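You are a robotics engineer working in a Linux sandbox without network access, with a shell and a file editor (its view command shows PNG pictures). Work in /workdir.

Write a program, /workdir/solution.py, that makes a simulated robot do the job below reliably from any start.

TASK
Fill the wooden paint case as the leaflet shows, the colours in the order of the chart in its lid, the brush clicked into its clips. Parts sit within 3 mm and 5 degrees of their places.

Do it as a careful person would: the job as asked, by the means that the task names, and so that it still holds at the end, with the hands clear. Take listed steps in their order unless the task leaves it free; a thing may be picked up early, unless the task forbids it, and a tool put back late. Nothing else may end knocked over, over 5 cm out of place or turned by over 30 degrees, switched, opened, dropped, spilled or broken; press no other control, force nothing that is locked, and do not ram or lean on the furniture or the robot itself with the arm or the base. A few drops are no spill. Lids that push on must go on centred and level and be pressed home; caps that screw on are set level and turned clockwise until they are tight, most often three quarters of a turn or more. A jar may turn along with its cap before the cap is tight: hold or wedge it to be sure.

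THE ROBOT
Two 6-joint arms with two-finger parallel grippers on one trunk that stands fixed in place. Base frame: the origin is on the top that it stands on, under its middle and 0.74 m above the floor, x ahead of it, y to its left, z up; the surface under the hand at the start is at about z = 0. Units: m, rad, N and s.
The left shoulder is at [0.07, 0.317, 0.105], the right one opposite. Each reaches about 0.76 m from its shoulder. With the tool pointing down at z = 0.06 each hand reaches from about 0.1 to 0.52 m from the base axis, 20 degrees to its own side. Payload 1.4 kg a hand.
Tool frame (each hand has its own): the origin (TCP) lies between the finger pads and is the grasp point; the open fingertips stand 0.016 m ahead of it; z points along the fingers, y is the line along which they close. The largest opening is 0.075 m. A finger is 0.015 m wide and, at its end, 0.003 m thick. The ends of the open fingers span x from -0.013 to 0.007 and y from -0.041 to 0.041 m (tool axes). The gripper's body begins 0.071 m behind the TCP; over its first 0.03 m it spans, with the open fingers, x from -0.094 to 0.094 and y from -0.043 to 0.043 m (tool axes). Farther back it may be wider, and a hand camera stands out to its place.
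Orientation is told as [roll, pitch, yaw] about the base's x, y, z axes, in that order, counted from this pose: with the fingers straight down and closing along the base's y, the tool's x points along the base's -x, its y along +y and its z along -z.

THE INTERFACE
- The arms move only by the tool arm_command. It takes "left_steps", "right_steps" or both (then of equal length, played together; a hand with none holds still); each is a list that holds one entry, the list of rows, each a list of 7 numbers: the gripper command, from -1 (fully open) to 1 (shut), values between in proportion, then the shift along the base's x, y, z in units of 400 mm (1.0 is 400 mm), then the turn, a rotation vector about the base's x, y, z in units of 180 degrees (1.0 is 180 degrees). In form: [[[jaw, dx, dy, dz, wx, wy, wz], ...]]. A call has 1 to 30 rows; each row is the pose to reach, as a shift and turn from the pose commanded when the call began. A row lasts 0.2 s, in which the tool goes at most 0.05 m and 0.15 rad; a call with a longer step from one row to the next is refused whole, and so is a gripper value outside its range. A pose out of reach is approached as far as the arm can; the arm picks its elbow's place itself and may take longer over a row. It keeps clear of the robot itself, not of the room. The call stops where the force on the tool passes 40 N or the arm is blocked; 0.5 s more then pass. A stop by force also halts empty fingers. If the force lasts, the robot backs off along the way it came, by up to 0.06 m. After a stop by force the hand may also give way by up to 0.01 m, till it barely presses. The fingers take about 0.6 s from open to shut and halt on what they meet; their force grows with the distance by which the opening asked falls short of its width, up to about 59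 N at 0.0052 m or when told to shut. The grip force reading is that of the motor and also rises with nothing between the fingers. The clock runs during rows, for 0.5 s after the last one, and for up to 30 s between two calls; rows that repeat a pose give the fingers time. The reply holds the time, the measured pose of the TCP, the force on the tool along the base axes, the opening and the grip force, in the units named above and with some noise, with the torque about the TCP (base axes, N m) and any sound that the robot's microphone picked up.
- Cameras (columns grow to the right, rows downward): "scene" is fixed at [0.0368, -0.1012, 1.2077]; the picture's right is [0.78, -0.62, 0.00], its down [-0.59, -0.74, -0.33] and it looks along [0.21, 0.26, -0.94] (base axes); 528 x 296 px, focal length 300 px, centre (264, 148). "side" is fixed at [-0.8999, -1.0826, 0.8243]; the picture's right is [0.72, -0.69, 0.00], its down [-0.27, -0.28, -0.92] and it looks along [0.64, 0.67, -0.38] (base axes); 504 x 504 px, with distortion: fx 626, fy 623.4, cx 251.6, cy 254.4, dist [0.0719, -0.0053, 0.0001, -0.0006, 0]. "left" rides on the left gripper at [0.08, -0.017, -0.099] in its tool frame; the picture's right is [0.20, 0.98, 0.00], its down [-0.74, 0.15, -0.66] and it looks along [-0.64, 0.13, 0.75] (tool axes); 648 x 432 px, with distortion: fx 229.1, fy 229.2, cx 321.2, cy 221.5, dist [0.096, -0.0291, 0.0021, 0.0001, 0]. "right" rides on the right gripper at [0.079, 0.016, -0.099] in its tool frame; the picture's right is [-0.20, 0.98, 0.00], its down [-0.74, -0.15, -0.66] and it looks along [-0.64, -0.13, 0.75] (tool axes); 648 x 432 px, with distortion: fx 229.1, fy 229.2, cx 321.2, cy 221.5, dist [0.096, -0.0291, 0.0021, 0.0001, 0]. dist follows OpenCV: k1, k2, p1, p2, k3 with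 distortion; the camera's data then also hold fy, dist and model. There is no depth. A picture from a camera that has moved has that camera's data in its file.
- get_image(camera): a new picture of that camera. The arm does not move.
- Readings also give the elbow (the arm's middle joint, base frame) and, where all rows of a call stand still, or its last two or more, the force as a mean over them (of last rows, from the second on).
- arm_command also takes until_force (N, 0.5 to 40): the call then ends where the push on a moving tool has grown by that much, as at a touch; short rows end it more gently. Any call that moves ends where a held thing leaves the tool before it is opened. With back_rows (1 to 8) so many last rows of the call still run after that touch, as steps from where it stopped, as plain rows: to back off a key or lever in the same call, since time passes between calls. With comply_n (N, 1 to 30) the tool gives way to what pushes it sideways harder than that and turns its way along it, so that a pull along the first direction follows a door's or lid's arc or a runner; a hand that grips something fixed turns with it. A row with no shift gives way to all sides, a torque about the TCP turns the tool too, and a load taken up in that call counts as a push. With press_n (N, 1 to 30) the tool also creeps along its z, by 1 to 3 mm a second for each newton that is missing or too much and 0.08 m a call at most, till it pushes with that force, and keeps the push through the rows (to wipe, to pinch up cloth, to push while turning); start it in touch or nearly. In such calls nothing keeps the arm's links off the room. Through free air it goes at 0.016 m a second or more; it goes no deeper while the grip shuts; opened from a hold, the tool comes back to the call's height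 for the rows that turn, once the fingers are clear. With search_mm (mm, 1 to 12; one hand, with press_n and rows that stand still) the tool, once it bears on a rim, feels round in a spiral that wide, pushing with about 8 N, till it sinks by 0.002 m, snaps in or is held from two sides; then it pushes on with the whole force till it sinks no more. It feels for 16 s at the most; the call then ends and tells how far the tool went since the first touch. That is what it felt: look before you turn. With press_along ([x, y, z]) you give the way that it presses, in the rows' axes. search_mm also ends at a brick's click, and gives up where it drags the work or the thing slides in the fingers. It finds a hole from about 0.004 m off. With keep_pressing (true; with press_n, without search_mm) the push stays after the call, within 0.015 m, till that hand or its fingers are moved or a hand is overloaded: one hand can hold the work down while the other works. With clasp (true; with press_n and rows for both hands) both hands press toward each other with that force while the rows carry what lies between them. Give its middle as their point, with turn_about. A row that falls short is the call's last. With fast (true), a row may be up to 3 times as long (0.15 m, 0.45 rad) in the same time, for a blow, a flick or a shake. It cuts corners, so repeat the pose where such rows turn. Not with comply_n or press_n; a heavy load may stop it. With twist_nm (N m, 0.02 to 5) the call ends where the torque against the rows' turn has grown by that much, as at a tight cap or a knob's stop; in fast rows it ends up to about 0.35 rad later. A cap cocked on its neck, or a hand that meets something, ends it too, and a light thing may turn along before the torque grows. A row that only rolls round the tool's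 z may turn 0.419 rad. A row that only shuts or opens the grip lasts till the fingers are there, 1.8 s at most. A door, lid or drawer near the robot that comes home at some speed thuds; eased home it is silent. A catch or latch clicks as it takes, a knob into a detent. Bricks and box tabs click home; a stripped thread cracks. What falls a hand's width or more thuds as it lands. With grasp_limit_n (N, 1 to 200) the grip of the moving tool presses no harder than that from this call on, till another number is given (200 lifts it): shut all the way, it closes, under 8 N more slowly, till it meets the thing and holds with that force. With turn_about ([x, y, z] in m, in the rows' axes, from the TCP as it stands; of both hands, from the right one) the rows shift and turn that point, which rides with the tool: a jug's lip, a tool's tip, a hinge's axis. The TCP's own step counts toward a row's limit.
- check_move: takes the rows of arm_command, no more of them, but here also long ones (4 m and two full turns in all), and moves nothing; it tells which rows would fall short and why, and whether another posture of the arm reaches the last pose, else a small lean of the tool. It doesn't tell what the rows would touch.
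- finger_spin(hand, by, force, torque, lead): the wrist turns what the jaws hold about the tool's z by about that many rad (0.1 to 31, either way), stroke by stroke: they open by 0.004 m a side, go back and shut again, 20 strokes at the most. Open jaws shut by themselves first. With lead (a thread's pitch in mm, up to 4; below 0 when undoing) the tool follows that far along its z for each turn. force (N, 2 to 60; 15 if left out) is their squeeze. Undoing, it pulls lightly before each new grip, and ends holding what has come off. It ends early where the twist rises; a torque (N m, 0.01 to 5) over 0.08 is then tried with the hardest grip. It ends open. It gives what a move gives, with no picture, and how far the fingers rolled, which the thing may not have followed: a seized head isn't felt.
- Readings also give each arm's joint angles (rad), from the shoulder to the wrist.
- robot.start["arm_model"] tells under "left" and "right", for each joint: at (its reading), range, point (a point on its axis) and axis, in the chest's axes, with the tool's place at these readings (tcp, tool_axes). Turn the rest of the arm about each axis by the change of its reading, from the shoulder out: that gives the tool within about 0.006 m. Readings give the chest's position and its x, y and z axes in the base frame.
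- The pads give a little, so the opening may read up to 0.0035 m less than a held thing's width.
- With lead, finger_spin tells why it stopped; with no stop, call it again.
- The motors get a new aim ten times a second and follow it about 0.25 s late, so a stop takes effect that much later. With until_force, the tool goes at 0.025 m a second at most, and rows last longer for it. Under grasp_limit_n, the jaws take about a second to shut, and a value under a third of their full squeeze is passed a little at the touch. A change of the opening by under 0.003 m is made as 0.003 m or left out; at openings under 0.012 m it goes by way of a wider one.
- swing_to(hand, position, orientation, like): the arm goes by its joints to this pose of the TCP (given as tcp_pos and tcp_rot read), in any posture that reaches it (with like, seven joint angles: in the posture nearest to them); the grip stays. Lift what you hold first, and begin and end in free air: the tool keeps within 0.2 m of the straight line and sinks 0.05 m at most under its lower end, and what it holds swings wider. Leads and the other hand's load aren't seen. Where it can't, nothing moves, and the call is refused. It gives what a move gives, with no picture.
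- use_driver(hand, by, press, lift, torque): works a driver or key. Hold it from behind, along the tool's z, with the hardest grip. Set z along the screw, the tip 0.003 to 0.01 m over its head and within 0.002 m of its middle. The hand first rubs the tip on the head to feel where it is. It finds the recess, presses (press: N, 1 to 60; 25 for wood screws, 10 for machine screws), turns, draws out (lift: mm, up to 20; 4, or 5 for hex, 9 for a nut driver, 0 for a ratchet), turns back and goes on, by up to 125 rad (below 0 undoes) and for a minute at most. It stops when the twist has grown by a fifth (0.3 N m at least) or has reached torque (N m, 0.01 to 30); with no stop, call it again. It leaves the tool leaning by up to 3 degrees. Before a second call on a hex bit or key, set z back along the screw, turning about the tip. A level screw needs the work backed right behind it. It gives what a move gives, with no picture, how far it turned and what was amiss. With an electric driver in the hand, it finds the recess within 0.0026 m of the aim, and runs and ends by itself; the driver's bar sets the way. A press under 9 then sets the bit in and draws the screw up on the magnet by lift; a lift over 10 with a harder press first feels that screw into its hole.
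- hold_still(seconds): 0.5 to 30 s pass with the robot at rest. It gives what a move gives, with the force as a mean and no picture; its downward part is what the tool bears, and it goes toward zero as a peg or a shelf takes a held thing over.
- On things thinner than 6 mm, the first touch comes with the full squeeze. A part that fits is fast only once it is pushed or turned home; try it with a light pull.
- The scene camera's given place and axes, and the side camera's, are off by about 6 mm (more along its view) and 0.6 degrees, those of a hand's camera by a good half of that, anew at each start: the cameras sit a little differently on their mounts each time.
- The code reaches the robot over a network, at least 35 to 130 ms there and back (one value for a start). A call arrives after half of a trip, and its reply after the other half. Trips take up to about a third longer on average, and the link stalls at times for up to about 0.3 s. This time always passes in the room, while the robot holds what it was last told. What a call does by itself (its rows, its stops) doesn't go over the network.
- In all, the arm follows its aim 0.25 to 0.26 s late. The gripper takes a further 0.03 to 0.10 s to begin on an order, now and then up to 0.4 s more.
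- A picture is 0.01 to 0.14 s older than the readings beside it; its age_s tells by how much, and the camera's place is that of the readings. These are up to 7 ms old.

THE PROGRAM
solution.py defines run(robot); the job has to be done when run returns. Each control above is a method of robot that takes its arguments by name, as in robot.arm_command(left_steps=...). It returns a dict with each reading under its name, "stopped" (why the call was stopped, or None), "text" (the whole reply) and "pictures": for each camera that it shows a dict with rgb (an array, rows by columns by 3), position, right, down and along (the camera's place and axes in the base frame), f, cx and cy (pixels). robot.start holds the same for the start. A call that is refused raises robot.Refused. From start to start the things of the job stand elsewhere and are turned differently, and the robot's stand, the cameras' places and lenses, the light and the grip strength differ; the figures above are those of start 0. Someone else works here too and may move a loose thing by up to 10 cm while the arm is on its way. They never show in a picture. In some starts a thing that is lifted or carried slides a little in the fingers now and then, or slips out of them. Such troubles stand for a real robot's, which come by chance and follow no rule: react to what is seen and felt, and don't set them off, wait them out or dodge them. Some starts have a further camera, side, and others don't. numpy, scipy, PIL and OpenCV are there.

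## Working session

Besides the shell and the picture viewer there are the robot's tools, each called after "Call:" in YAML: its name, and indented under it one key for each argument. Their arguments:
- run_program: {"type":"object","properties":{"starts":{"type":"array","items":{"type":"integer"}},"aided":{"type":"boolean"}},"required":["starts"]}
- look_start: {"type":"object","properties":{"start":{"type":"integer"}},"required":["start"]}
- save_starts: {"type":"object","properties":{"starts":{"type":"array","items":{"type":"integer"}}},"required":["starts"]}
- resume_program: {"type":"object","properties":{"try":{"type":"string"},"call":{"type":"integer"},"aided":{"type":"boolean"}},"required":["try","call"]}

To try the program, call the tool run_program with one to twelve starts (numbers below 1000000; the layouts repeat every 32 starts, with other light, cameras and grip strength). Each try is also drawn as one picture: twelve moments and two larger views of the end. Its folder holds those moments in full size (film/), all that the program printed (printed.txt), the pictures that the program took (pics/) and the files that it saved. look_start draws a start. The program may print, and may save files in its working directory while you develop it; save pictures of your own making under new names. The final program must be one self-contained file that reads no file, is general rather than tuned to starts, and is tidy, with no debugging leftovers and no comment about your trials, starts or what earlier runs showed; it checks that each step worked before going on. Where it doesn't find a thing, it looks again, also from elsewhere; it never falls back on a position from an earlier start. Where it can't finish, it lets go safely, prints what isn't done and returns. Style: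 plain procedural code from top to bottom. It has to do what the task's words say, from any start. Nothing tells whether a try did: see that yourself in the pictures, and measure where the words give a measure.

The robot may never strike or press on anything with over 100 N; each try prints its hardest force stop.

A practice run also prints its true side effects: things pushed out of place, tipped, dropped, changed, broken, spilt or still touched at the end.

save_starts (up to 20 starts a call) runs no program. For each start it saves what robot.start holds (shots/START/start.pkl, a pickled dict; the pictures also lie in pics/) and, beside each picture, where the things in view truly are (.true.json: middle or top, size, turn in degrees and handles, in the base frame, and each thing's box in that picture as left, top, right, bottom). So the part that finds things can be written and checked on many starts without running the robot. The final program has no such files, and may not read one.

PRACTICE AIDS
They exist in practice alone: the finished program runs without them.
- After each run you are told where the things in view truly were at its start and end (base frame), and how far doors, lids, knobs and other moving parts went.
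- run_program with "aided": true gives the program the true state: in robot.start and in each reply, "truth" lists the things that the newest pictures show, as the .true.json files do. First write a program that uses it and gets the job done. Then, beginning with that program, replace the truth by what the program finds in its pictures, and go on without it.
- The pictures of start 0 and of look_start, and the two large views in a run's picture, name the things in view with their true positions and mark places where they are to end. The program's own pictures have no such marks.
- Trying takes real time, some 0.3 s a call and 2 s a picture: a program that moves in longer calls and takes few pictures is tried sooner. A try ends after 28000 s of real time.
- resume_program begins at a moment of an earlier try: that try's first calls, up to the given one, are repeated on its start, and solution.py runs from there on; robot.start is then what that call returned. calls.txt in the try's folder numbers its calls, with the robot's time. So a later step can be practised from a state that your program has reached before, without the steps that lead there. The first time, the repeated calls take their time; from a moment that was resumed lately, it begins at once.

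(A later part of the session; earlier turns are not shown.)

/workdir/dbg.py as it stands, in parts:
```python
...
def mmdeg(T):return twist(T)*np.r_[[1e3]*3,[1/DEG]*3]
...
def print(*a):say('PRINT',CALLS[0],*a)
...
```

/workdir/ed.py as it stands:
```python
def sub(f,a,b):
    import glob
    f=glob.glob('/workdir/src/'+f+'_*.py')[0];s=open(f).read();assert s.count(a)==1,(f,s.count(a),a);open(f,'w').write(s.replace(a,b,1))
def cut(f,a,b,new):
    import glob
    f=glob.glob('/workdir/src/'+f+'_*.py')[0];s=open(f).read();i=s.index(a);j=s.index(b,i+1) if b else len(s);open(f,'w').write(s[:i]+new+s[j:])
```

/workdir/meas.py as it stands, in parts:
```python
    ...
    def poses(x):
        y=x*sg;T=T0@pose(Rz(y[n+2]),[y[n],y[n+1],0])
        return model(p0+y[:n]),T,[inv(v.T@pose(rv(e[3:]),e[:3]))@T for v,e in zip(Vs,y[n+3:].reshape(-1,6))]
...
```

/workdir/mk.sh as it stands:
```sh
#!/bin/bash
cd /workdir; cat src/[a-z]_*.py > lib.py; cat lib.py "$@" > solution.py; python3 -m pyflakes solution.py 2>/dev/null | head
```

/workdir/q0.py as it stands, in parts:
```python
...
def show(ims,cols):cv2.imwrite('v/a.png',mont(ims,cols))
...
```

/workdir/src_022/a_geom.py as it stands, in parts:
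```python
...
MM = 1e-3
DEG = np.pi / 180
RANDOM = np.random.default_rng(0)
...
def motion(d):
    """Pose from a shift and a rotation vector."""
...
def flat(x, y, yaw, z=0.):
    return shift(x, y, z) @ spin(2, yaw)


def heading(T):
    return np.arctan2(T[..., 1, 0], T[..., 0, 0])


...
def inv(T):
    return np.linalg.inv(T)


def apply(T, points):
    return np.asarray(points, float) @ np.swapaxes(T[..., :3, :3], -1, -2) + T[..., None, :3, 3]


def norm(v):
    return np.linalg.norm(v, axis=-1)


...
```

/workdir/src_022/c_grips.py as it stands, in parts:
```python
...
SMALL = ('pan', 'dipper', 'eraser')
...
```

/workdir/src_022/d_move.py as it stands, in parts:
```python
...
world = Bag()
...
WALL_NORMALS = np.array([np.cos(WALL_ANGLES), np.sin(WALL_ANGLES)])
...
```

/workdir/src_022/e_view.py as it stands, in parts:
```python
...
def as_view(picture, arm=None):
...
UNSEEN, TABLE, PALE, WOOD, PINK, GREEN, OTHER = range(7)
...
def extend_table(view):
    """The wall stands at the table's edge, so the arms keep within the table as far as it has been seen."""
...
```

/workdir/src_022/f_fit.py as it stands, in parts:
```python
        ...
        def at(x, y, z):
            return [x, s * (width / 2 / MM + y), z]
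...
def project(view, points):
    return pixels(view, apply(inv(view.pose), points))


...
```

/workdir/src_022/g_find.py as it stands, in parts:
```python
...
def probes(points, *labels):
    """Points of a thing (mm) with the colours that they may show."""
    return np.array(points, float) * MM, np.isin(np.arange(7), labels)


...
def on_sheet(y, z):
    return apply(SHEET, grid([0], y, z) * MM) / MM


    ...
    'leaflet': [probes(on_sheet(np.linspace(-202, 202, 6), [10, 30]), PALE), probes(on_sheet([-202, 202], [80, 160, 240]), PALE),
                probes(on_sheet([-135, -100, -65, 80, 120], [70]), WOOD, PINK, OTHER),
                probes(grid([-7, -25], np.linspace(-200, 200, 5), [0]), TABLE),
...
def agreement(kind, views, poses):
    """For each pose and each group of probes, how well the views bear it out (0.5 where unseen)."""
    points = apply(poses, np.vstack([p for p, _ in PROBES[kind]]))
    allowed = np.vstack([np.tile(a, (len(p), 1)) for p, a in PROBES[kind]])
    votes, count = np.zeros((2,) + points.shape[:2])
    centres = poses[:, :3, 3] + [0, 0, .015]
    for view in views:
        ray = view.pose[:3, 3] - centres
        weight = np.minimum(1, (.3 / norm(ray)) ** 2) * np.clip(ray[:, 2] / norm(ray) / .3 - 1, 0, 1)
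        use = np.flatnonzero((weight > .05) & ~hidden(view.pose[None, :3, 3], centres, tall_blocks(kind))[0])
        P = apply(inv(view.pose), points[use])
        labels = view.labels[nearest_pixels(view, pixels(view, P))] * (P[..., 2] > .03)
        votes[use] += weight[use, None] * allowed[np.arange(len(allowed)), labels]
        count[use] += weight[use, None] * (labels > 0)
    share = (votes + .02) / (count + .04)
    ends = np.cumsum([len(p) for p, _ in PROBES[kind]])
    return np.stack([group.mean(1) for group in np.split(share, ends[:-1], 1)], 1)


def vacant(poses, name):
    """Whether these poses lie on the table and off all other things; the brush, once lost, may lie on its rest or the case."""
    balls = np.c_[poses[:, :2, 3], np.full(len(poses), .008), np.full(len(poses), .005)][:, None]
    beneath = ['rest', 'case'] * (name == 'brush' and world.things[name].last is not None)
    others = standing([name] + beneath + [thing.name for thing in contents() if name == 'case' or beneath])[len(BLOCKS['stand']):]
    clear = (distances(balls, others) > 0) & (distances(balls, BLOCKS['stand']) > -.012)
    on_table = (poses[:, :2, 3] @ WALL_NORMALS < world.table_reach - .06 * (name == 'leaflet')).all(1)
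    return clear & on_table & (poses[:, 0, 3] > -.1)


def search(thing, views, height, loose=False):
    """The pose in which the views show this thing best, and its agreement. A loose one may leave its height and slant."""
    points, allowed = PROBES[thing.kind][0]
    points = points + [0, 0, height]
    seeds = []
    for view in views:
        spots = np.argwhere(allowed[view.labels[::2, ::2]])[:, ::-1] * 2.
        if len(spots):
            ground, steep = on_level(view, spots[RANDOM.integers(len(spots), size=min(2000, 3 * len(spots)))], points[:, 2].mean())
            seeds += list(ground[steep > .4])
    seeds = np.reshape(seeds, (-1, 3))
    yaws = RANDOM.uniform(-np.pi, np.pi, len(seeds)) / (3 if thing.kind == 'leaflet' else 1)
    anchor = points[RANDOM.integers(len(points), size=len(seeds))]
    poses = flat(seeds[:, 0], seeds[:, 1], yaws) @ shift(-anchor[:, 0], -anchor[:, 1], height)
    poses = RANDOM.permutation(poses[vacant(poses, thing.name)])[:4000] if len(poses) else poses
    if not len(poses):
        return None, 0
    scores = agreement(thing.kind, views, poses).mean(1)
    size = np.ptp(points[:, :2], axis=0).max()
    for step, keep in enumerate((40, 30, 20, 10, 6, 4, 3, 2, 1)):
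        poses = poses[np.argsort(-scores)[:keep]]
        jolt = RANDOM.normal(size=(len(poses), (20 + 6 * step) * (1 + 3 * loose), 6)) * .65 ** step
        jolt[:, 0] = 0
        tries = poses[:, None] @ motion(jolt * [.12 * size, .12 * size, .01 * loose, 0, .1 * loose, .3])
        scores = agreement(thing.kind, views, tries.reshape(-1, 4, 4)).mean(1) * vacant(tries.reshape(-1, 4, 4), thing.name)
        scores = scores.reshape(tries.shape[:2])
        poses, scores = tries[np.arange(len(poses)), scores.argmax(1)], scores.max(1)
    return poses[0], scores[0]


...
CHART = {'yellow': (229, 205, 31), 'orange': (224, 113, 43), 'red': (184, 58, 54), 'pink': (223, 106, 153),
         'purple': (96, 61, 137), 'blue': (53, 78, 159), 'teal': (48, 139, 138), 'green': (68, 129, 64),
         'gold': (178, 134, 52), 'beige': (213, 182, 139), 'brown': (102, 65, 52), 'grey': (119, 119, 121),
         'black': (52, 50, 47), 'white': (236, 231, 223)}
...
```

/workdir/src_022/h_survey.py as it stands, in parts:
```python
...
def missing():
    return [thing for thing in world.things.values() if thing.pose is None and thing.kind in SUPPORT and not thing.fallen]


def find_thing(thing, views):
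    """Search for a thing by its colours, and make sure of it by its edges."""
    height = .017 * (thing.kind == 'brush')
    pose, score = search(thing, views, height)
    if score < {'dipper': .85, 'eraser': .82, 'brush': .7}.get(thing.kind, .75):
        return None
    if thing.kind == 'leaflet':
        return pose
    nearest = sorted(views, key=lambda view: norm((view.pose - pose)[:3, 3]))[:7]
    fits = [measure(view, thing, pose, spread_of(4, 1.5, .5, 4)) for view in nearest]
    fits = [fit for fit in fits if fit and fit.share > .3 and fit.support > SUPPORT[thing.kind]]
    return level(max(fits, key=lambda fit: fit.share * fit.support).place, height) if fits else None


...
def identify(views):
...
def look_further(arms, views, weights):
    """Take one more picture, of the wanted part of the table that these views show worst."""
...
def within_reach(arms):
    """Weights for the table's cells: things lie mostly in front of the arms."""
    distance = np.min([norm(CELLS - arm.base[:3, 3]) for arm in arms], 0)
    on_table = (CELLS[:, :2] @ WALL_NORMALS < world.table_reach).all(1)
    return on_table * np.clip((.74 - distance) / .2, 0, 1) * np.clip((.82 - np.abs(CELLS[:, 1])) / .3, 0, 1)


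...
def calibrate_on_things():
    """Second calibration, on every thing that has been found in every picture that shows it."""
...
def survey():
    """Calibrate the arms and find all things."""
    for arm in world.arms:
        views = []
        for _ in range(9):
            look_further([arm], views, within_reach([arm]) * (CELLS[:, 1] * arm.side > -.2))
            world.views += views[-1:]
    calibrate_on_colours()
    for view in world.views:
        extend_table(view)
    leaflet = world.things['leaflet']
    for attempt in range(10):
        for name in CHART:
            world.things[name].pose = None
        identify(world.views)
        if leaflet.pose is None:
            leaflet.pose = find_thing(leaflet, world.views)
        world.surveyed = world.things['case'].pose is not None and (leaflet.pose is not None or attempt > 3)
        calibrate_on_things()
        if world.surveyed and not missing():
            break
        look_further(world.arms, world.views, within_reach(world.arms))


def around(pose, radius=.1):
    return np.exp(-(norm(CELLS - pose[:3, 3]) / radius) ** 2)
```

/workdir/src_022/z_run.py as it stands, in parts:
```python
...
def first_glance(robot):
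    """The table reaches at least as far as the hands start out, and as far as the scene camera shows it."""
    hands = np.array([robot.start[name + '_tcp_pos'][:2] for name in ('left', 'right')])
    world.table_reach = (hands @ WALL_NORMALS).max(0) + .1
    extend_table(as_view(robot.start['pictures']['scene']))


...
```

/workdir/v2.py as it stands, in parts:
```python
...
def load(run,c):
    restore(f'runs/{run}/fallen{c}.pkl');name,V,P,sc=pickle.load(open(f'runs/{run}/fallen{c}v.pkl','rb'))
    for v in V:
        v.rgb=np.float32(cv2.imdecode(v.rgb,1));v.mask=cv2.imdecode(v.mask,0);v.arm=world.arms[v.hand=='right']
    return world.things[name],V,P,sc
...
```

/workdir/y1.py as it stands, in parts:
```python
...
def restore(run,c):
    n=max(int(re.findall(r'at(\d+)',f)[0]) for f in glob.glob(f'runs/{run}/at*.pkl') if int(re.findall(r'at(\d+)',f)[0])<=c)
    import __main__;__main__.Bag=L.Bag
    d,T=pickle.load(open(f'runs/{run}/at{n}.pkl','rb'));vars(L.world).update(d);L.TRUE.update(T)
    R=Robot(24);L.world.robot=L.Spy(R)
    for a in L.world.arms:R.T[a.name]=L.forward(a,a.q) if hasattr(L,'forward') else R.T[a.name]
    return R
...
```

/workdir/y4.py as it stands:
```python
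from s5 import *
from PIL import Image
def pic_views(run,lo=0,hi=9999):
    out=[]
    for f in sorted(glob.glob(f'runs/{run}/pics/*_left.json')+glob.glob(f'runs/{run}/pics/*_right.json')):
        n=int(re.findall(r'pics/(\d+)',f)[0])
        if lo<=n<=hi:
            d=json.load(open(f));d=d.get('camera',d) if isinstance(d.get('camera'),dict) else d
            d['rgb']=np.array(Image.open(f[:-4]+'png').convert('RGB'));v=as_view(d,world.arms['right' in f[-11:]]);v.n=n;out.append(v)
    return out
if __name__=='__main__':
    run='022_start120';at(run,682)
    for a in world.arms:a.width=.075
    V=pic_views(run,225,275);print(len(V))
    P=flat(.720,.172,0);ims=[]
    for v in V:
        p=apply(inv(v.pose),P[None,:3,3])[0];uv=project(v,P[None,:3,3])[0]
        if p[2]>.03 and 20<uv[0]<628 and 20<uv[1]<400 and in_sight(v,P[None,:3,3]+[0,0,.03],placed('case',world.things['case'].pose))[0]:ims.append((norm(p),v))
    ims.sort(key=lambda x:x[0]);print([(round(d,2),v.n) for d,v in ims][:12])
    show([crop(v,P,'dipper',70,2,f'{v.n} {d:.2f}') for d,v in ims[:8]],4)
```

View /workdir/v/a.png

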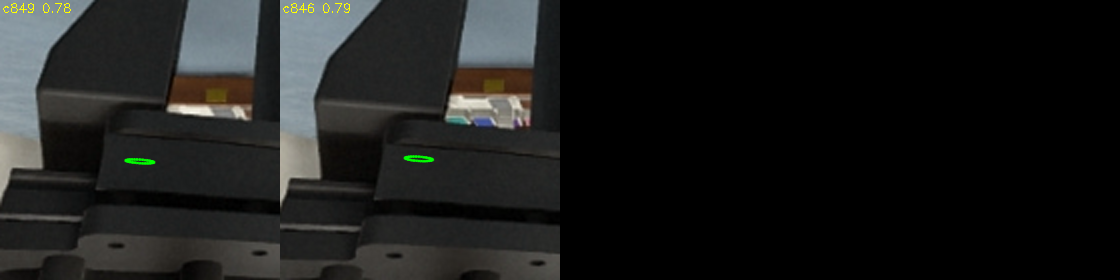

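```bash
cd /workdir && sed -i 's/pic_views(run,225,275)/pic_views(run,655,845)/' y4.py && python3 y4.py
```

```text
53
[(0.38, 761), (0.43, 819), (0.45, 821)]
```

View /workdir/v/a.png

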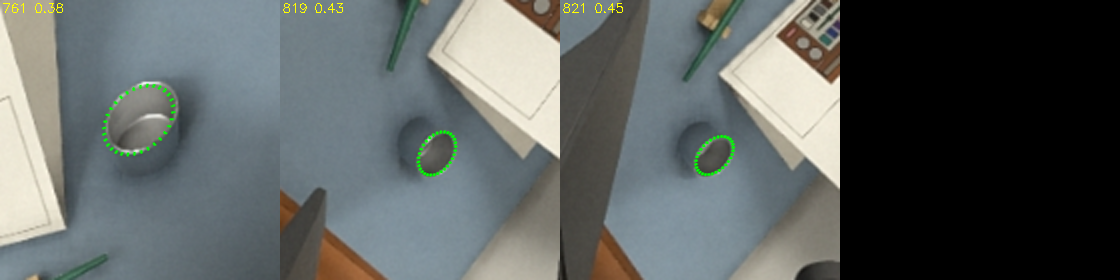

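```bash
cd /workdir && cat > y5.py <<'EOF'
from y4 import *
def scene_of(run):
    f=f'runs/{run}/pics/000_scene';d=json.load(open(f+'.json'));d['rgb']=np.array(Image.open(f+'.png').convert('RGB'));return d
def quad(im,v,P,col):
    uv=project(v,apply(P,on_sheet([-210,210],[0,297])[[0,1,3,2]]*MM));cv2.polylines(im,[np.int32(uv)],True,col,1)
RUNS=sorted(r[5:] for r in glob.glob('runs/02[012]_start*'))
if __name__=='__main__':
  ims=[]
  for run in RUNS:
    at(run,200);d=scene_of(run);world.views=[];v=as_view(d);im=u8(np.float32(v.rgb));P=world.things['leaflet'].pose
    if P is not None:quad(im,v,P,(0,255,0))
    im=cv2.resize(im,None,fx=.5,fy=.5,interpolation=cv2.INTER_AREA);cv2.putText(im,run[2:].replace('start',''),(2,12),0,.42,(0,255,255),1);ims.append(im)
  show(ims,6)
EOF
python3 y5.py
```

```text
(no output)
```

View /workdir/v/a.png

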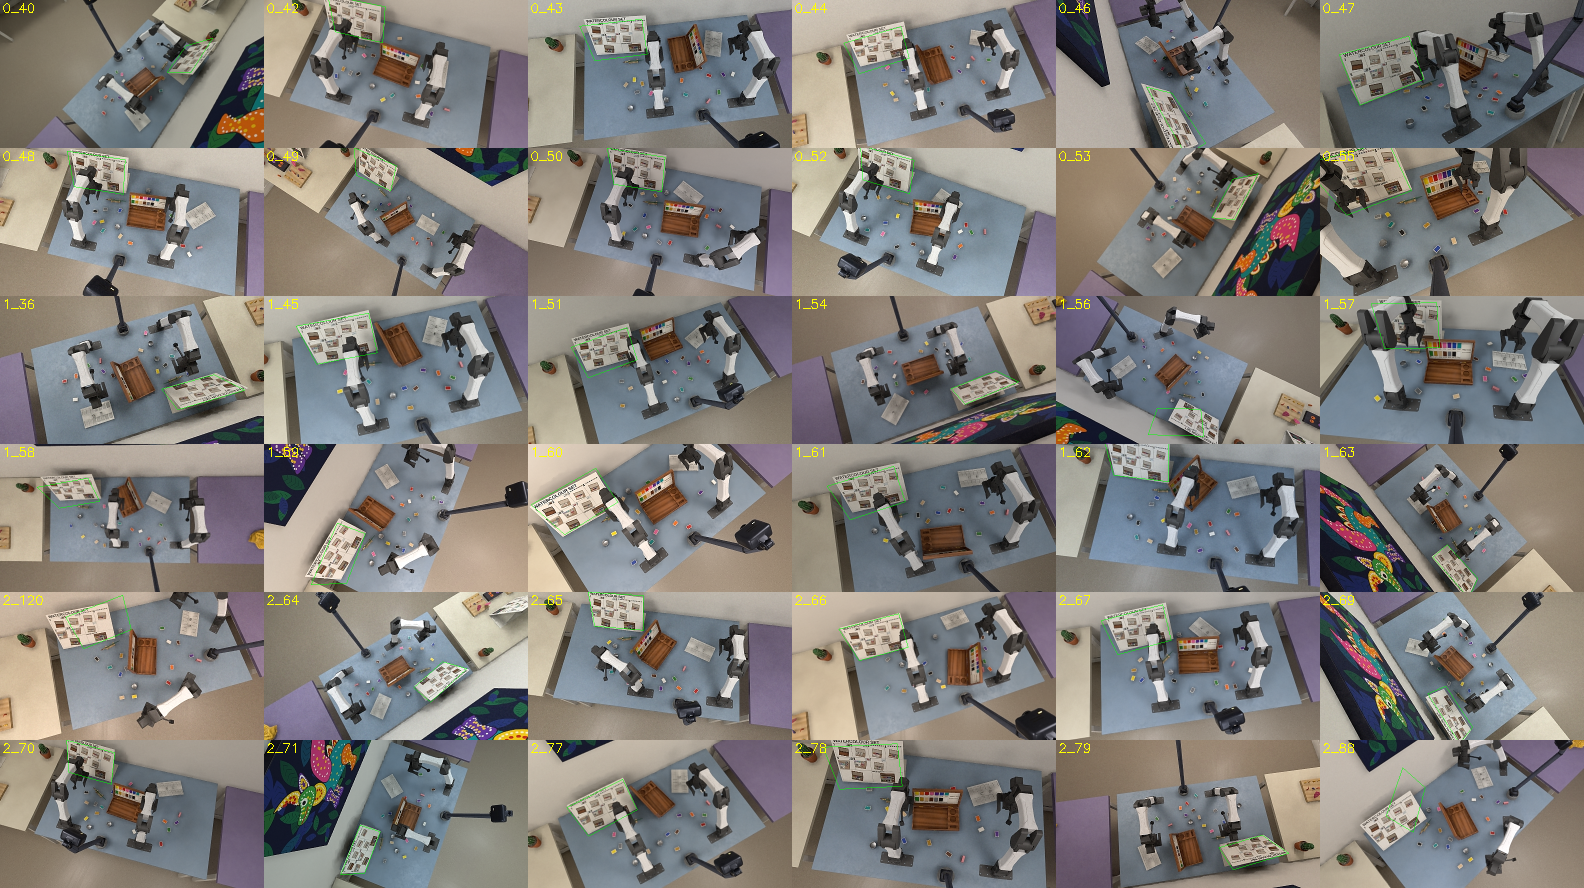

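```bash
cd /workdir && cat > e7.py <<'EOF'
from ed import *
sub('g',"""        weight = np.minimum(1, (.3 / norm(ray)) ** 2) * np.clip(""","""        weight = np.minimum(1, ((1 if kind == 'leaflet' else .3) / norm(ray)) ** 2) * np.clip(""")
EOF
python3 e7.py && ./mk.sh && cat > y6.py <<'EOF'
from y5 import *
import time
ims=[]
for run in [r for r in RUNS if r[-2:] in('43','51','59','61','78','56','20','88','47','55','57','46')]:
    restore(f'runs/{run}/survey.pkl');V=world.views;world.views=[];v=as_view(scene_of(run));im=u8(np.float32(v.rgb));L=world.things['leaflet'];old=L.pose;L.pose=None
    t0=time.time();P,sc=search(L,V+[v],0);P2,sc2=search(L,V+[v],0)
    print(run,round(sc,2),round(sc2,2),'old',agreement('leaflet',V+[v],old[None]).mean().round(2),mmdeg(inv(P)@P2)[[0,1,5]],agreement('leaflet',[v],P[None]).round(2).tolist(),round(time.time()-t0,1))
    quad(im,v,old,(255,0,0));quad(im,v,P,(0,255,0));im=cv2.resize(im,None,fx=.7,fy=.7,interpolation=cv2.INTER_AREA);cv2.putText(im,run[2:].replace('start',''),(2,12),0,.42,(0,255,255),1);ims.append(im)
show(ims,4)
EOF
python3 y6.py
```

```text
020_start43 0.85 0.85 old 0.84 [0.5 0.3 0.7] [[0.03, 0.66, 0.41, 0.78, 0.97, 0.03]] 1.3
020_start46 0.81 0.82 old 0.8 [0.1 0.4 0. ] [[0.1, 0.66, 0.4, 0.88, 0.74, 0.5]] 1.3
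020_start47 0.91 0.91 old 0.88 [-6.9  0.   1.2] [[0.73, 0.81, 0.78, 0.78, 0.97, 0.73]] 1.2
020_start55 0.87 0.88 old 0.84 [-0.3  9.5 -1.9] [[0.58, 0.74, 0.98, 0.88, 0.98, 0.98]] 1.3
021_start51 0.84 0.83 old 0.8 [ 0.  -0.8 -0. ] [[0.2, 0.35, 0.59, 0.68, 0.95, 0.05]] 1.3
021_start56 0.8 0.81 old 0.69 [0.5 0.4 0.1] [[0.81, 0.97, 0.59, 0.78, 0.5, 0.97]] 1.7
021_start57 0.74 0.74 old 0.7 [ 2.3 -0.7  0.4] [[0.5, 0.5, 0.5, 0.5, 0.5, 0.5]] 1.2
021_start59 0.75 0.75 old 0.67 [ 534.9 -499.    19.2] [[0.03, 0.5, 0.97, 0.97, 0.97, 0.97]] 1.2
021_start61 0.87 0.87 old 0.83 [-1.   0.8 -0.7] [[0.34, 0.66, 0.78, 0.59, 0.97, 0.5]] 1.2
022_start120 0.77 0.76 old 0.7 [-0.3  0.2  0.1] [[0.58, 0.65, 0.22, 0.78, 0.96, 0.96]] 1.7
022_start78 0.83 0.84 old 0.77 [ 0.6  0.1 -0.2] [[0.19, 0.65, 0.59, 0.78, 0.96, 0.04]] 1.3
022_start88 0.73 0.73 old 0.68 [   0.  -113.7    0.4] [[0.07, 0.79, 0.59, 0.93, 0.93, 0.93]] 1.8
```

View /workdir/v/a.png

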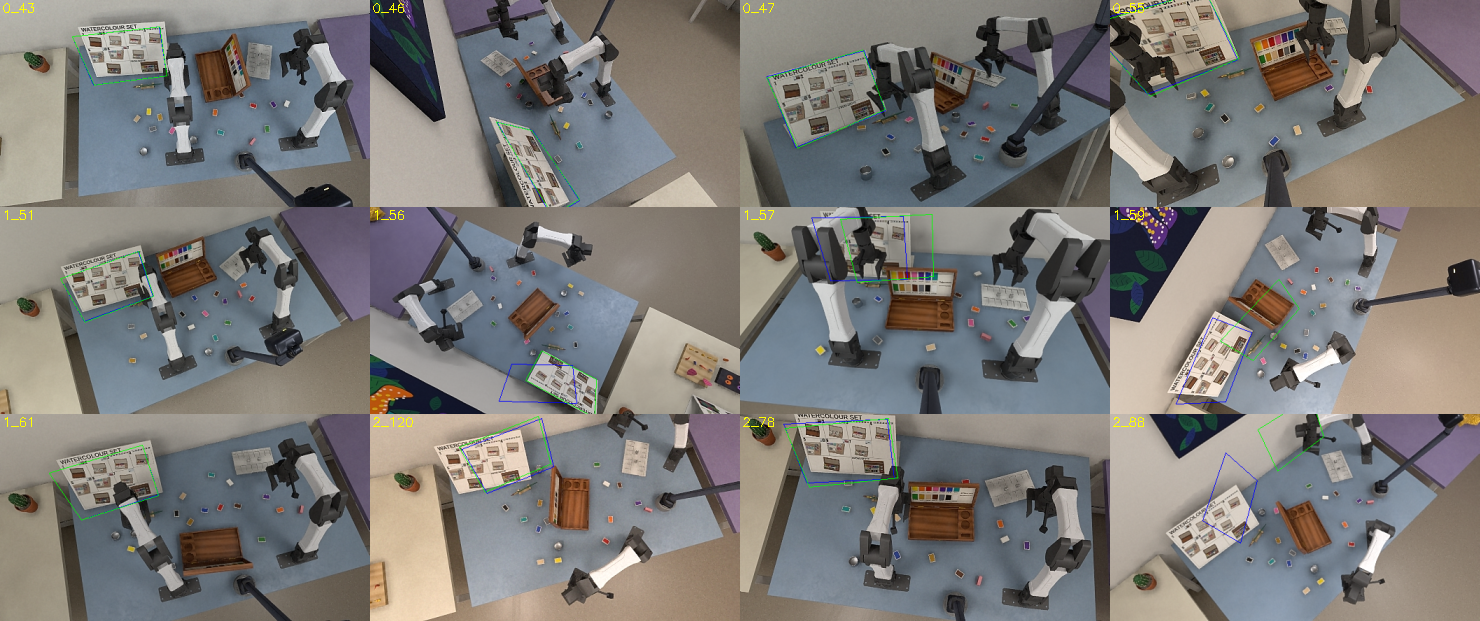

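```bash
cd /workdir && cat > e7.py <<'EOF'
from ed import *
sub('g',"""    on_table = (poses[:, :2, 3] @ WALL_NORMALS < world.table_reach - .06 * (name == 'leaflet')).all(1)""","""    on_table = (poses[:, :2, 3] @ WALL_NORMALS < world.table_reach).all(1)""")
EOF
python3 e7.py && ./mk.sh && python3 y6.py; grep -n "WALL_NORMALS" src/*.py | cut -c1-170
```

```text
020_start43 0.85 0.85 old 0.84 [ 0.1 -0.2  0. ] [[0.11, 0.66, 0.41, 0.78, 0.97, 0.03]] 1.2
020_start46 0.82 0.81 old 0.8 [ 5.3  5.8 -2.1] [[0.1, 0.66, 0.4, 0.88, 0.74, 0.5]] 1.4
020_start47 0.91 0.9 old 0.88 [ 7.2  2.2 -2.2] [[0.73, 0.81, 0.78, 0.87, 0.97, 0.73]] 1.2
020_start55 0.88 0.88 old 0.84 [0.9 1.9 0.6] [[0.42, 0.74, 0.79, 0.98, 0.98, 0.74]] 1.3
021_start51 0.84 0.84 old 0.8 [ 0.2 -8.6  3.8] [[0.2, 0.95, 0.77, 0.59, 0.95, 0.05]] 1.3
021_start56 0.79 0.79 old 0.69 [ 1.  -4.6  0.1] [[0.89, 0.97, 0.41, 0.87, 0.73, 0.73]] 1.8
021_start57 0.75 0.75 old 0.7 [5.6 8.3 0.8] [[0.34, 0.98, 0.6, 0.69, 0.98, 0.98]] 1.3
021_start59 0.75 0.74 old 0.67 [ -2.5 196.9  -0.6] [[0.5, 0.73, 0.13, 0.87, 0.96, 0.5]] 1.2
021_start61 0.87 0.86 old 0.83 [ 0.4  0.  -0.3] [[0.34, 0.66, 0.78, 0.59, 0.97, 0.5]] 1.2
022_start120 0.76 0.76 old 0.7 [-1.7  0.6 -1. ] [[0.58, 0.65, 0.22, 0.78, 0.96, 0.96]] 1.7
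022_start78 0.83 0.83 old 0.77 [ 1.3  1.  -0.4] [[0.19, 0.65, 0.59, 0.78, 0.96, 0.27]] 1.4
022_start88 0.73 0.73 old 0.68 [-0.8 -0.6 -0.1] [[0.07, 0.79, 0.59, 0.93, 0.93, 0.93]] 1.9
src/d_move.py:84:WALL_NORMALS = np.array([np.cos(WALL_ANGLES), np.sin(WALL_ANGLES)])
src/e_view.py:104:        reach = points[steep > .45, :2] @ WALL_NORMALS
src/g_find.py:68:    on_table = (poses[:, :2, 3] @ WALL_NORMALS < world.table_reach).all(1)
src/h_survey.py:125:    on_table = (CELLS[:, :2] @ WALL_NORMALS < world.table_reach).all(1)
src/j_handle.py:345:        on_table = (corners[:, :2] @ WALL_NORMALS < world.table_reach).all()
src/z_run.py:15:    world.table_reach = (hands @ WALL_NORMALS).max(0) + .1
```

View /workdir/v/a.png

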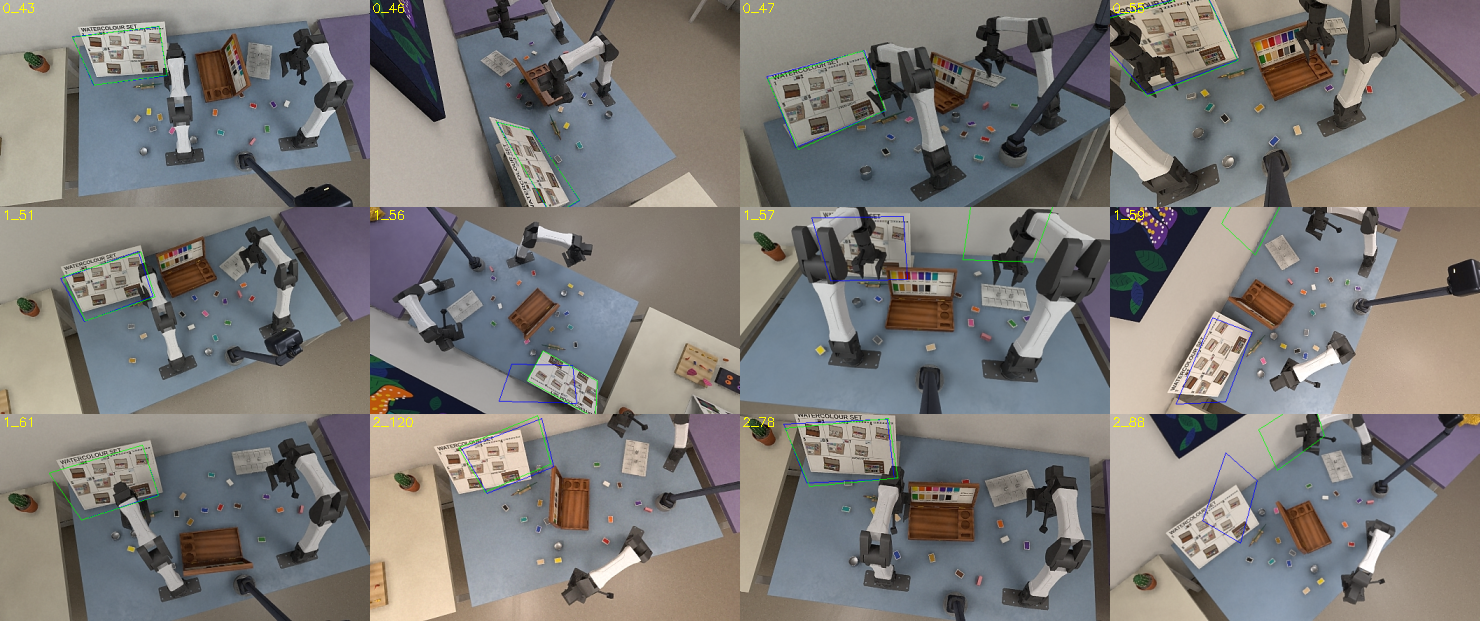

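```bash
cd /workdir && cat > y7.py <<'EOF'
from y5 import *
ims=[]
for run in ['020_start43','021_start61','022_start120','020_start47']:
    restore(f'runs/{run}/survey.pkl');V=world.views;L=world.things['leaflet'];P=L.pose;c=apply(P,on_sheet([0],[60])*MM)
    print(run,P[:3,3]*1e3,heading(P)/DEG)
    def good(v):
        p=apply(inv(v.pose),c)[0];uv=project(v,c)[0];return (p[2]>.05 and 60<uv[0]<590 and 30<uv[1]<260 and v.mask[int(uv[1]),int(uv[0])]>0)/norm(p)
    for v in sorted(V,key=lambda v:-good(v))[:2]:
        im=u8(np.float32(v.rgb));quad(im,v,P,(0,255,0));ims.append(cv2.resize(im[:340],None,fx=.75,fy=.75,interpolation=cv2.INTER_AREA))
    world.views=[];v=as_view(scene_of(run));im=u8(np.float32(v.rgb));quad(im,v,P,(0,255,0));u=np.int32(np.clip(project(v,c)[0],[120,85],[408,211]));ims.append(cv2.resize(im[u[1]-85:u[1]+42,u[0]-120:u[0]+120],None,fx=2,fy=2))
show(ims,3)
EOF
python3 y7.py
```

```text
020_start43 [527.5 549.1   0. ] 1.0263854430716275
021_start61 [545.7 478.7   0. ] 3.7904699235214965
022_start120 [784.7 275.3   0. ] -36.285719226188526
020_start47 [538.2 452.9   0. ] 3.6941848022795827
```

View /workdir/v/a.png

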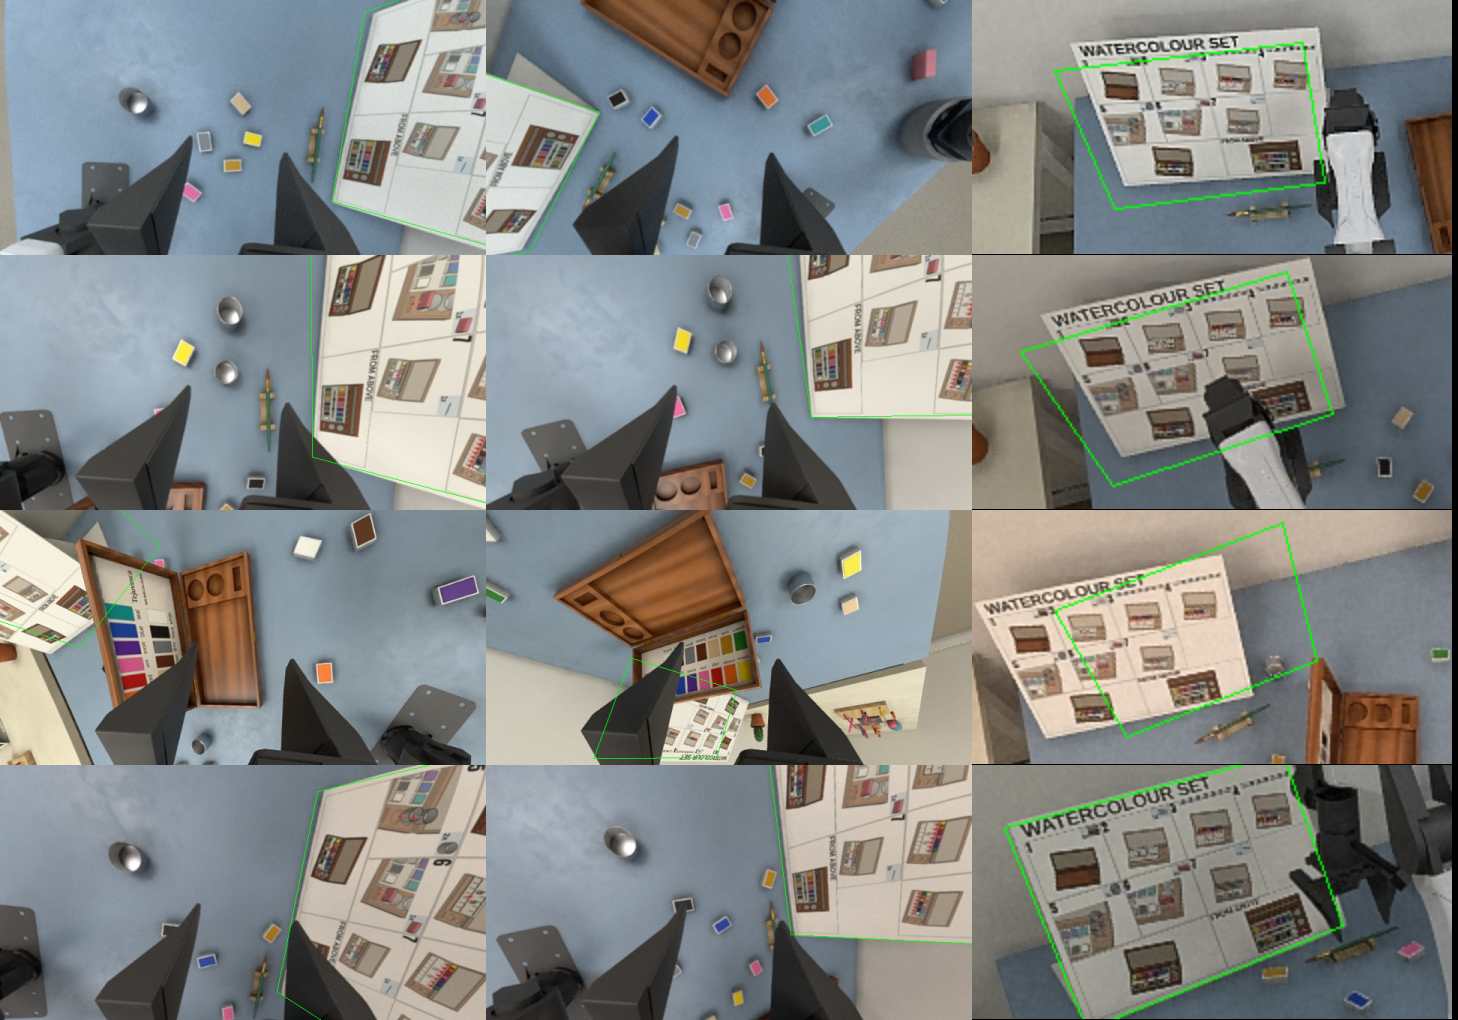

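```bash
cd /workdir && cp src_022/g_find.py src/g_find.py && cat > e7.py <<'EOF'
from ed import *
sub('g',"world.table_reach - .06 * (name == 'leaflet')).all(1)","world.table_reach + .15 * (name == 'leaflet')).all(1)")
sub('g',"use = np.flatnonzero((weight > .05) &","use = np.flatnonzero((weight > (.02 if kind == 'leaflet' else .05)) &")
EOF
python3 e7.py && ./mk.sh && cat > y6.py <<'EOF'
from y5 import *
import time
for run in RUNS:
    restore(f'runs/{run}/survey.pkl');V=world.views;world.views=[];v=as_view(scene_of(run));L=world.things['leaflet'];old=L.pose;L.pose=None
    out=''
    for views in(V[:18]+[v],V[:18]+[v],V+[v]):
        P,sc=search(L,views,0);d=mmdeg(inv(old)@P)[[0,1,5]];out+=' | %.2f %s'%(sc,'same' if norm(d*[1,1,3])<25 else (P[:2,3]*1e3).round().tolist()+[round(heading(P)/DEG)])
    print(run[2:],len(V),out,agreement('leaflet',views,P[None]).min().round(2))
EOF
python3 y6.py
```

```text
0_start40 28  | 0.92 same | 0.92 same | 0.93 same 0.79
0_start42 28  | 0.84 same | 0.84 same | 0.84 same 0.68
0_start43 18  | 0.88 same | 0.88 same | 0.88 same 0.78
0_start44 19  | 0.85 same | 0.85 same | 0.86 same 0.75
0_start46 21  | 0.86 same | 0.87 same | 0.88 same 0.68
0_start47 19  | 0.91 same | 0.91 same | 0.91 same 0.72
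0_start48 20  | 0.85 same | 0.84 same | 0.84 same 0.47
0_start49 21  | 0.82 same | 0.82 same | 0.84 same 0.55
0_start50 18  | 0.87 same | 0.87 same | 0.87 same 0.62
0_start52 19  | 0.92 same | 0.92 same | 0.92 same 0.7
0_start53 18  | 0.87 same | 0.87 same | 0.88 same 0.65
0_start55 19  | 0.89 same | 0.89 same | 0.88 same 0.7
1_start36 18  | 0.91 same | 0.92 same | 0.92 same 0.8
1_start45 18  | 0.85 same | 0.85 same | 0.84 same 0.75
1_start51 18  | 0.87 same | 0.87 same | 0.87 same 0.74
1_start54 20  | 0.87 same | 0.89 same | 0.86 same 0.7
1_start56 28  | 0.72 [472.0, -275.0, -46] | 0.73 [419.0, -328.0, -46] | 0.79 [866.0, 364.0, -42] 0.56
1_start57 19  | 0.79 same | 0.79 same | 0.80 same 0.61
1_start58 28  | 0.84 same | 0.84 same | 0.85 same 0.64
1_start59 18  | 0.74 [763.0, -266.0, 1] | 0.74 [764.0, -263.0, 2] | 0.74 [762.0, -267.0, 1] 0.05
1_start60 24  | 0.87 same | 0.87 same | 0.86 same 0.58
1_start61 18  | 0.89 same | 0.89 same | 0.88 same 0.59
1_start62 18  | 0.82 same | 0.82 same | 0.82 same 0.61
1_start63 28  | 0.90 same | 0.90 same | 0.91 same 0.76
2_start120 28  | 0.73 [532.0, -258.0, -45] | 0.73 [660.0, -133.0, -45] | 0.75 same 0.46
2_start64 25  | 0.87 same | 0.87 same | 0.84 same 0.6
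2_start65 23  | 0.78 same | 0.76 same | 0.82 same 0.64
2_start66 18  | 0.89 same | 0.89 same | 0.89 same 0.78
2_start67 28  | 0.83 same | 0.83 same | 0.84 same 0.61
2_start69 19  | 0.81 same | 0.81 same | 0.81 same 0.59
2_start70 18  | 0.89 same | 0.89 same | 0.88 same 0.71
2_start71 19  | 0.85 same | 0.85 same | 0.85 same 0.69
2_start77 18  | 0.87 same | 0.88 same | 0.87 same 0.76
2_start78 21  | 0.87 same | 0.87 same | 0.88 same 0.59
2_start79 18  | 0.91 same | 0.91 same | 0.91 same 0.79
2_start88 28  | 0.72 [790.0, 210.0, -7] | 0.72 [790.0, 210.0, -7] | 0.74 [393.0, -351.0, -46] 0.02
```

```bash
cd /workdir && cat > e7.py <<'EOF'
from ed import *
sub('g',"""                probes(on_sheet([-135, -100, -65, 80, 120], [70]), WOOD, PINK, OTHER),""","""                probes(on_sheet([-135, -100, -65], [70]), WOOD, PINK, OTHER), probes(on_sheet([80, 100, 120], [70]), WOOD, PINK, OTHER),""")
EOF
python3 e7.py && ./mk.sh && cat > y8.py <<'EOF'
from y5 import *
np.set_printoptions(precision=2)
ims=[]
for run in ['021_start56','022_start88','022_start120','021_start59']:
    restore(f'runs/{run}/survey.pkl');V=world.views;world.views=[];v=as_view(scene_of(run));L=world.things['leaflet'];old=L.pose;L.pose=None
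    T=flat(.866,.364,-42*DEG) if run[-2:]!='59' else old
    P=T@motion(RANDOM.normal(size=(1500,6))*[.025,.025,0,0,0,.05]);A=agreement('leaflet',V+[v],P);k=A.mean(1).argmax();T=P[k]
    print(run,T[:2,3],round(heading(T)/DEG),A[k],A[k].mean().round(2),vacant(T[None],'leaflet'),(T[:2,3]@WALL_NORMALS-world.table_reach).max().round(2),'scene',agreement('leaflet',[v],T[None]))
    for _ in range(2):P,sc=search(L,V+[v],0);print('   ',P[:2,3],round(heading(P)/DEG),round(sc,2),agreement('leaflet',V+[v],P[None]))
EOF
python3 y8.py
```

```text
021_start56 [0.87 0.38] -43 [0.5  0.76 0.84 0.84 0.83 0.96 0.76] 0.78 [ True] -0.17 scene [[0.69 0.78 0.22 0.22 0.5  0.64 0.78]]
    [0.86 0.39] -47 0.81 [[0.4  0.81 0.97 0.92 0.79 0.95 0.82]]
    [0.86 0.39] -47 0.82 [[0.42 0.85 0.9  0.96 0.79 0.95 0.86]]
022_start88 [0.87 0.38] -42 [0.5  0.84 0.85 0.8  0.74 0.74 0.2 ] 0.67 [ True] -0.23 scene [[0.65 0.72 0.28 0.28 0.46 0.5  0.72]]
    [0.36 0.22] 22 0.72 [[0.   0.25 0.93 0.91 0.98 1.   1.  ]]
    [0.36 0.22] 28 0.73 [[0.   0.29 0.92 0.9  0.99 0.99 1.  ]]
022_start120 [0.87 0.38] -41 [0.51 0.73 0.79 0.87 0.8  0.95 0.77] 0.78 [ True] -0.19 scene [[0.5  0.77 0.77 0.77 0.71 0.77 0.77]]
    [0.88 0.38] -42 0.79 [[0.51 0.73 0.83 0.87 0.87 0.95 0.77]]
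    [0.87 0.39] -44 0.79 [[0.52 0.77 0.88 0.87 0.81 0.95 0.74]]
021_start59 [0.52 0.63] 7 [0.44 0.55 0.97 0.87 0.9  0.91 0.57] 0.74 [ True] -0.15 scene [[0.35 0.5  0.6  0.21 0.73 0.5  0.5 ]]
    [ 0.21 -0.51] -87 0.75 [[0.22 0.45 0.98 0.99 0.9  0.99 0.76]]
    [0.38 0.39] -10 0.77 [[0.01 0.44 0.99 0.94 0.99 0.99 1.  ]]
```

```bash
cd /workdir && cat > e7.py <<'EOF'
from ed import *
sub('g',"""                probes(on_sheet([-135, -100, -65], [70]), WOOD, PINK, OTHER), probes(on_sheet([80, 100, 120], [70]), WOOD, PINK, OTHER),""","""                probes(on_sheet([-135, -100, -65, 80, 120], [70]), WOOD, PINK, OTHER),""")
sub('g',"""    \"\"\"For each pose and each group of probes, how well the views bear it out (0.5 where unseen).\"\"\"""","""    \"\"\"For each pose, how well the views bear out the groups of probes (0.5 where unseen).\"\"\"""")
sub('g',"""    return np.stack([group.mean(1) for group in np.split(share, ends[:-1], 1)], 1)
""","""    groups = np.array([group.mean(1) for group in np.split(share, ends[:-1], 1)])
    return np.exp(np.log(groups).mean(0)) if kind == 'leaflet' else groups.mean(0)  # the wall fits all but one of its groups
""")
sub('g',"scores = agreement(thing.kind, views, poses).mean(1)","scores = agreement(thing.kind, views, poses)")
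sub('g',"tries.reshape(-1, 4, 4)).mean(1) * vacant","tries.reshape(-1, 4, 4)) * vacant")
EOF
python3 e7.py && ./mk.sh && sed -i "s/,agreement('leaflet',views,P\[None\]).min().round(2))/)/" y6.py && python3 y6.py | awk '{print}' | grep -vE "0\.(8[0-9]|9[0-9]) same \| 0\.(8[0-9]|9[0-9]) same \| 0\.(8[0-9]|9[0-9]) same"
```

```text
0_start49 21  | 0.81 same | 0.78 same | 0.82 same
1_start56 28  | 0.68 [813.0, 267.0, -33] | 0.70 [865.0, 389.0, -48] | 0.80 [882.0, 384.0, -47]
1_start57 19  | 0.78 same | 0.78 same | 0.80 same
1_start59 18  | 0.71 same | 0.72 same | 0.72 same
2_start120 28  | 0.69 same | 0.69 same | 0.77 [878.0, 379.0, -45]
2_start65 23  | 0.76 same | 0.78 same | 0.81 same
2_start69 19  | 0.79 same | 0.79 same | 0.79 same
2_start88 28  | 0.69 [793.0, 212.0, -8] | 0.69 [790.0, 210.0, -7] | 0.69 [791.0, 212.0, -9]
```

```bash
cd /workdir && cat > e7.py <<'EOF'
from ed import *
sub('h',"""    if thing.kind == 'leaflet':
        return pose
""","")
cut('h',"""    leaflet = world.things['leaflet']
    for attempt in range(10):""","""def around(pose""","""    leaflet = world.things['leaflet']
    for attempt in range(10):
        for name in CHART:
            world.things[name].pose = None
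        identify(world.views)
        weights = within_reach(world.arms)
        if leaflet.pose is None:
            pose, score = search(leaflet, world.views + [world.scene], 0)
            if score > (.76 if attempt < 4 else .6):
                leaflet.pose = pose
            elif score > .6:
                weights = around(pose, .15)
        world.surveyed = world.things['case'].pose is not None and (leaflet.pose is not None or attempt > 3)
        calibrate_on_things()
        if world.surveyed and not missing():
            break
        look_further(world.arms, world.views, weights)


""")
sub('z',"""    extend_table(as_view(robot.start['pictures']['scene']))""","""    world.scene = as_view(robot.start['pictures']['scene'])
    extend_table(world.scene)""")
EOF
python3 e7.py && ./mk.sh && tail -32 src/h_survey.py | head -28 | cut -c1-60 | tail -8; grep -n "^SUPPORT" src/*.py; cat > y9.py <<'EOF'
from y5 import *
S={'true':[],'dipper':[],'eraser':[],'other':[]}
for run in RUNS:
    restore(f'runs/{run}/survey.pkl');W=world.things
    for v in world.views:
        for p in getattr(v,'pans',[]):
            ray=p.seen[:3,3]/norm(p.seen[:3,3]);best=None
            for t in W.values():
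                if t.pose is not None and t.kind in SMALL:
                    c=apply(inv(v.pose)@t.pose,[[0,0,{'pan':0,'dipper':.018,'eraser':.01}[t.kind]]])[0];d=norm(np.cross(c,ray))
                    if d<.02 and (best is None or d<best[0]):best=(d,t)
            k='other' if best is None else 'true' if best[1].kind=='pan' else best[1].kind
            S[k].append(p.support)
for k,x in S.items():print(k,len(x),len(x) and np.round(np.percentile(x,[0,5,25,50,75,95,100]),2).tolist())
EOF
python3 y9.py
```

```text
                leaflet.pose = pose
            elif score > .6:
                weights = around(pose, .15)
        world.surveyed = world.things['case'].pose is not No
        calibrate_on_things()
        if world.surveyed and not missing():
            break
        look_further(world.arms, world.views, weights)
src/f_fit.py:71:SUPPORT = {'case': .55, 'insert': .55, 'pan': .65, 'dipper': .42, 'eraser': .7, 'brush': .6}
true 2540 [0.65, 0.74, 0.85, 0.91, 0.98, 1.0, 1.0]
dipper 2 [0.72, 0.73, 0.76, 0.8, 0.83, 0.86, 0.87]
eraser 6 [0.73, 0.74, 0.8, 0.97, 1.0, 1.0, 1.0]
other 28 [0.68, 0.7, 0.77, 0.81, 0.89, 0.99, 1.0]
```

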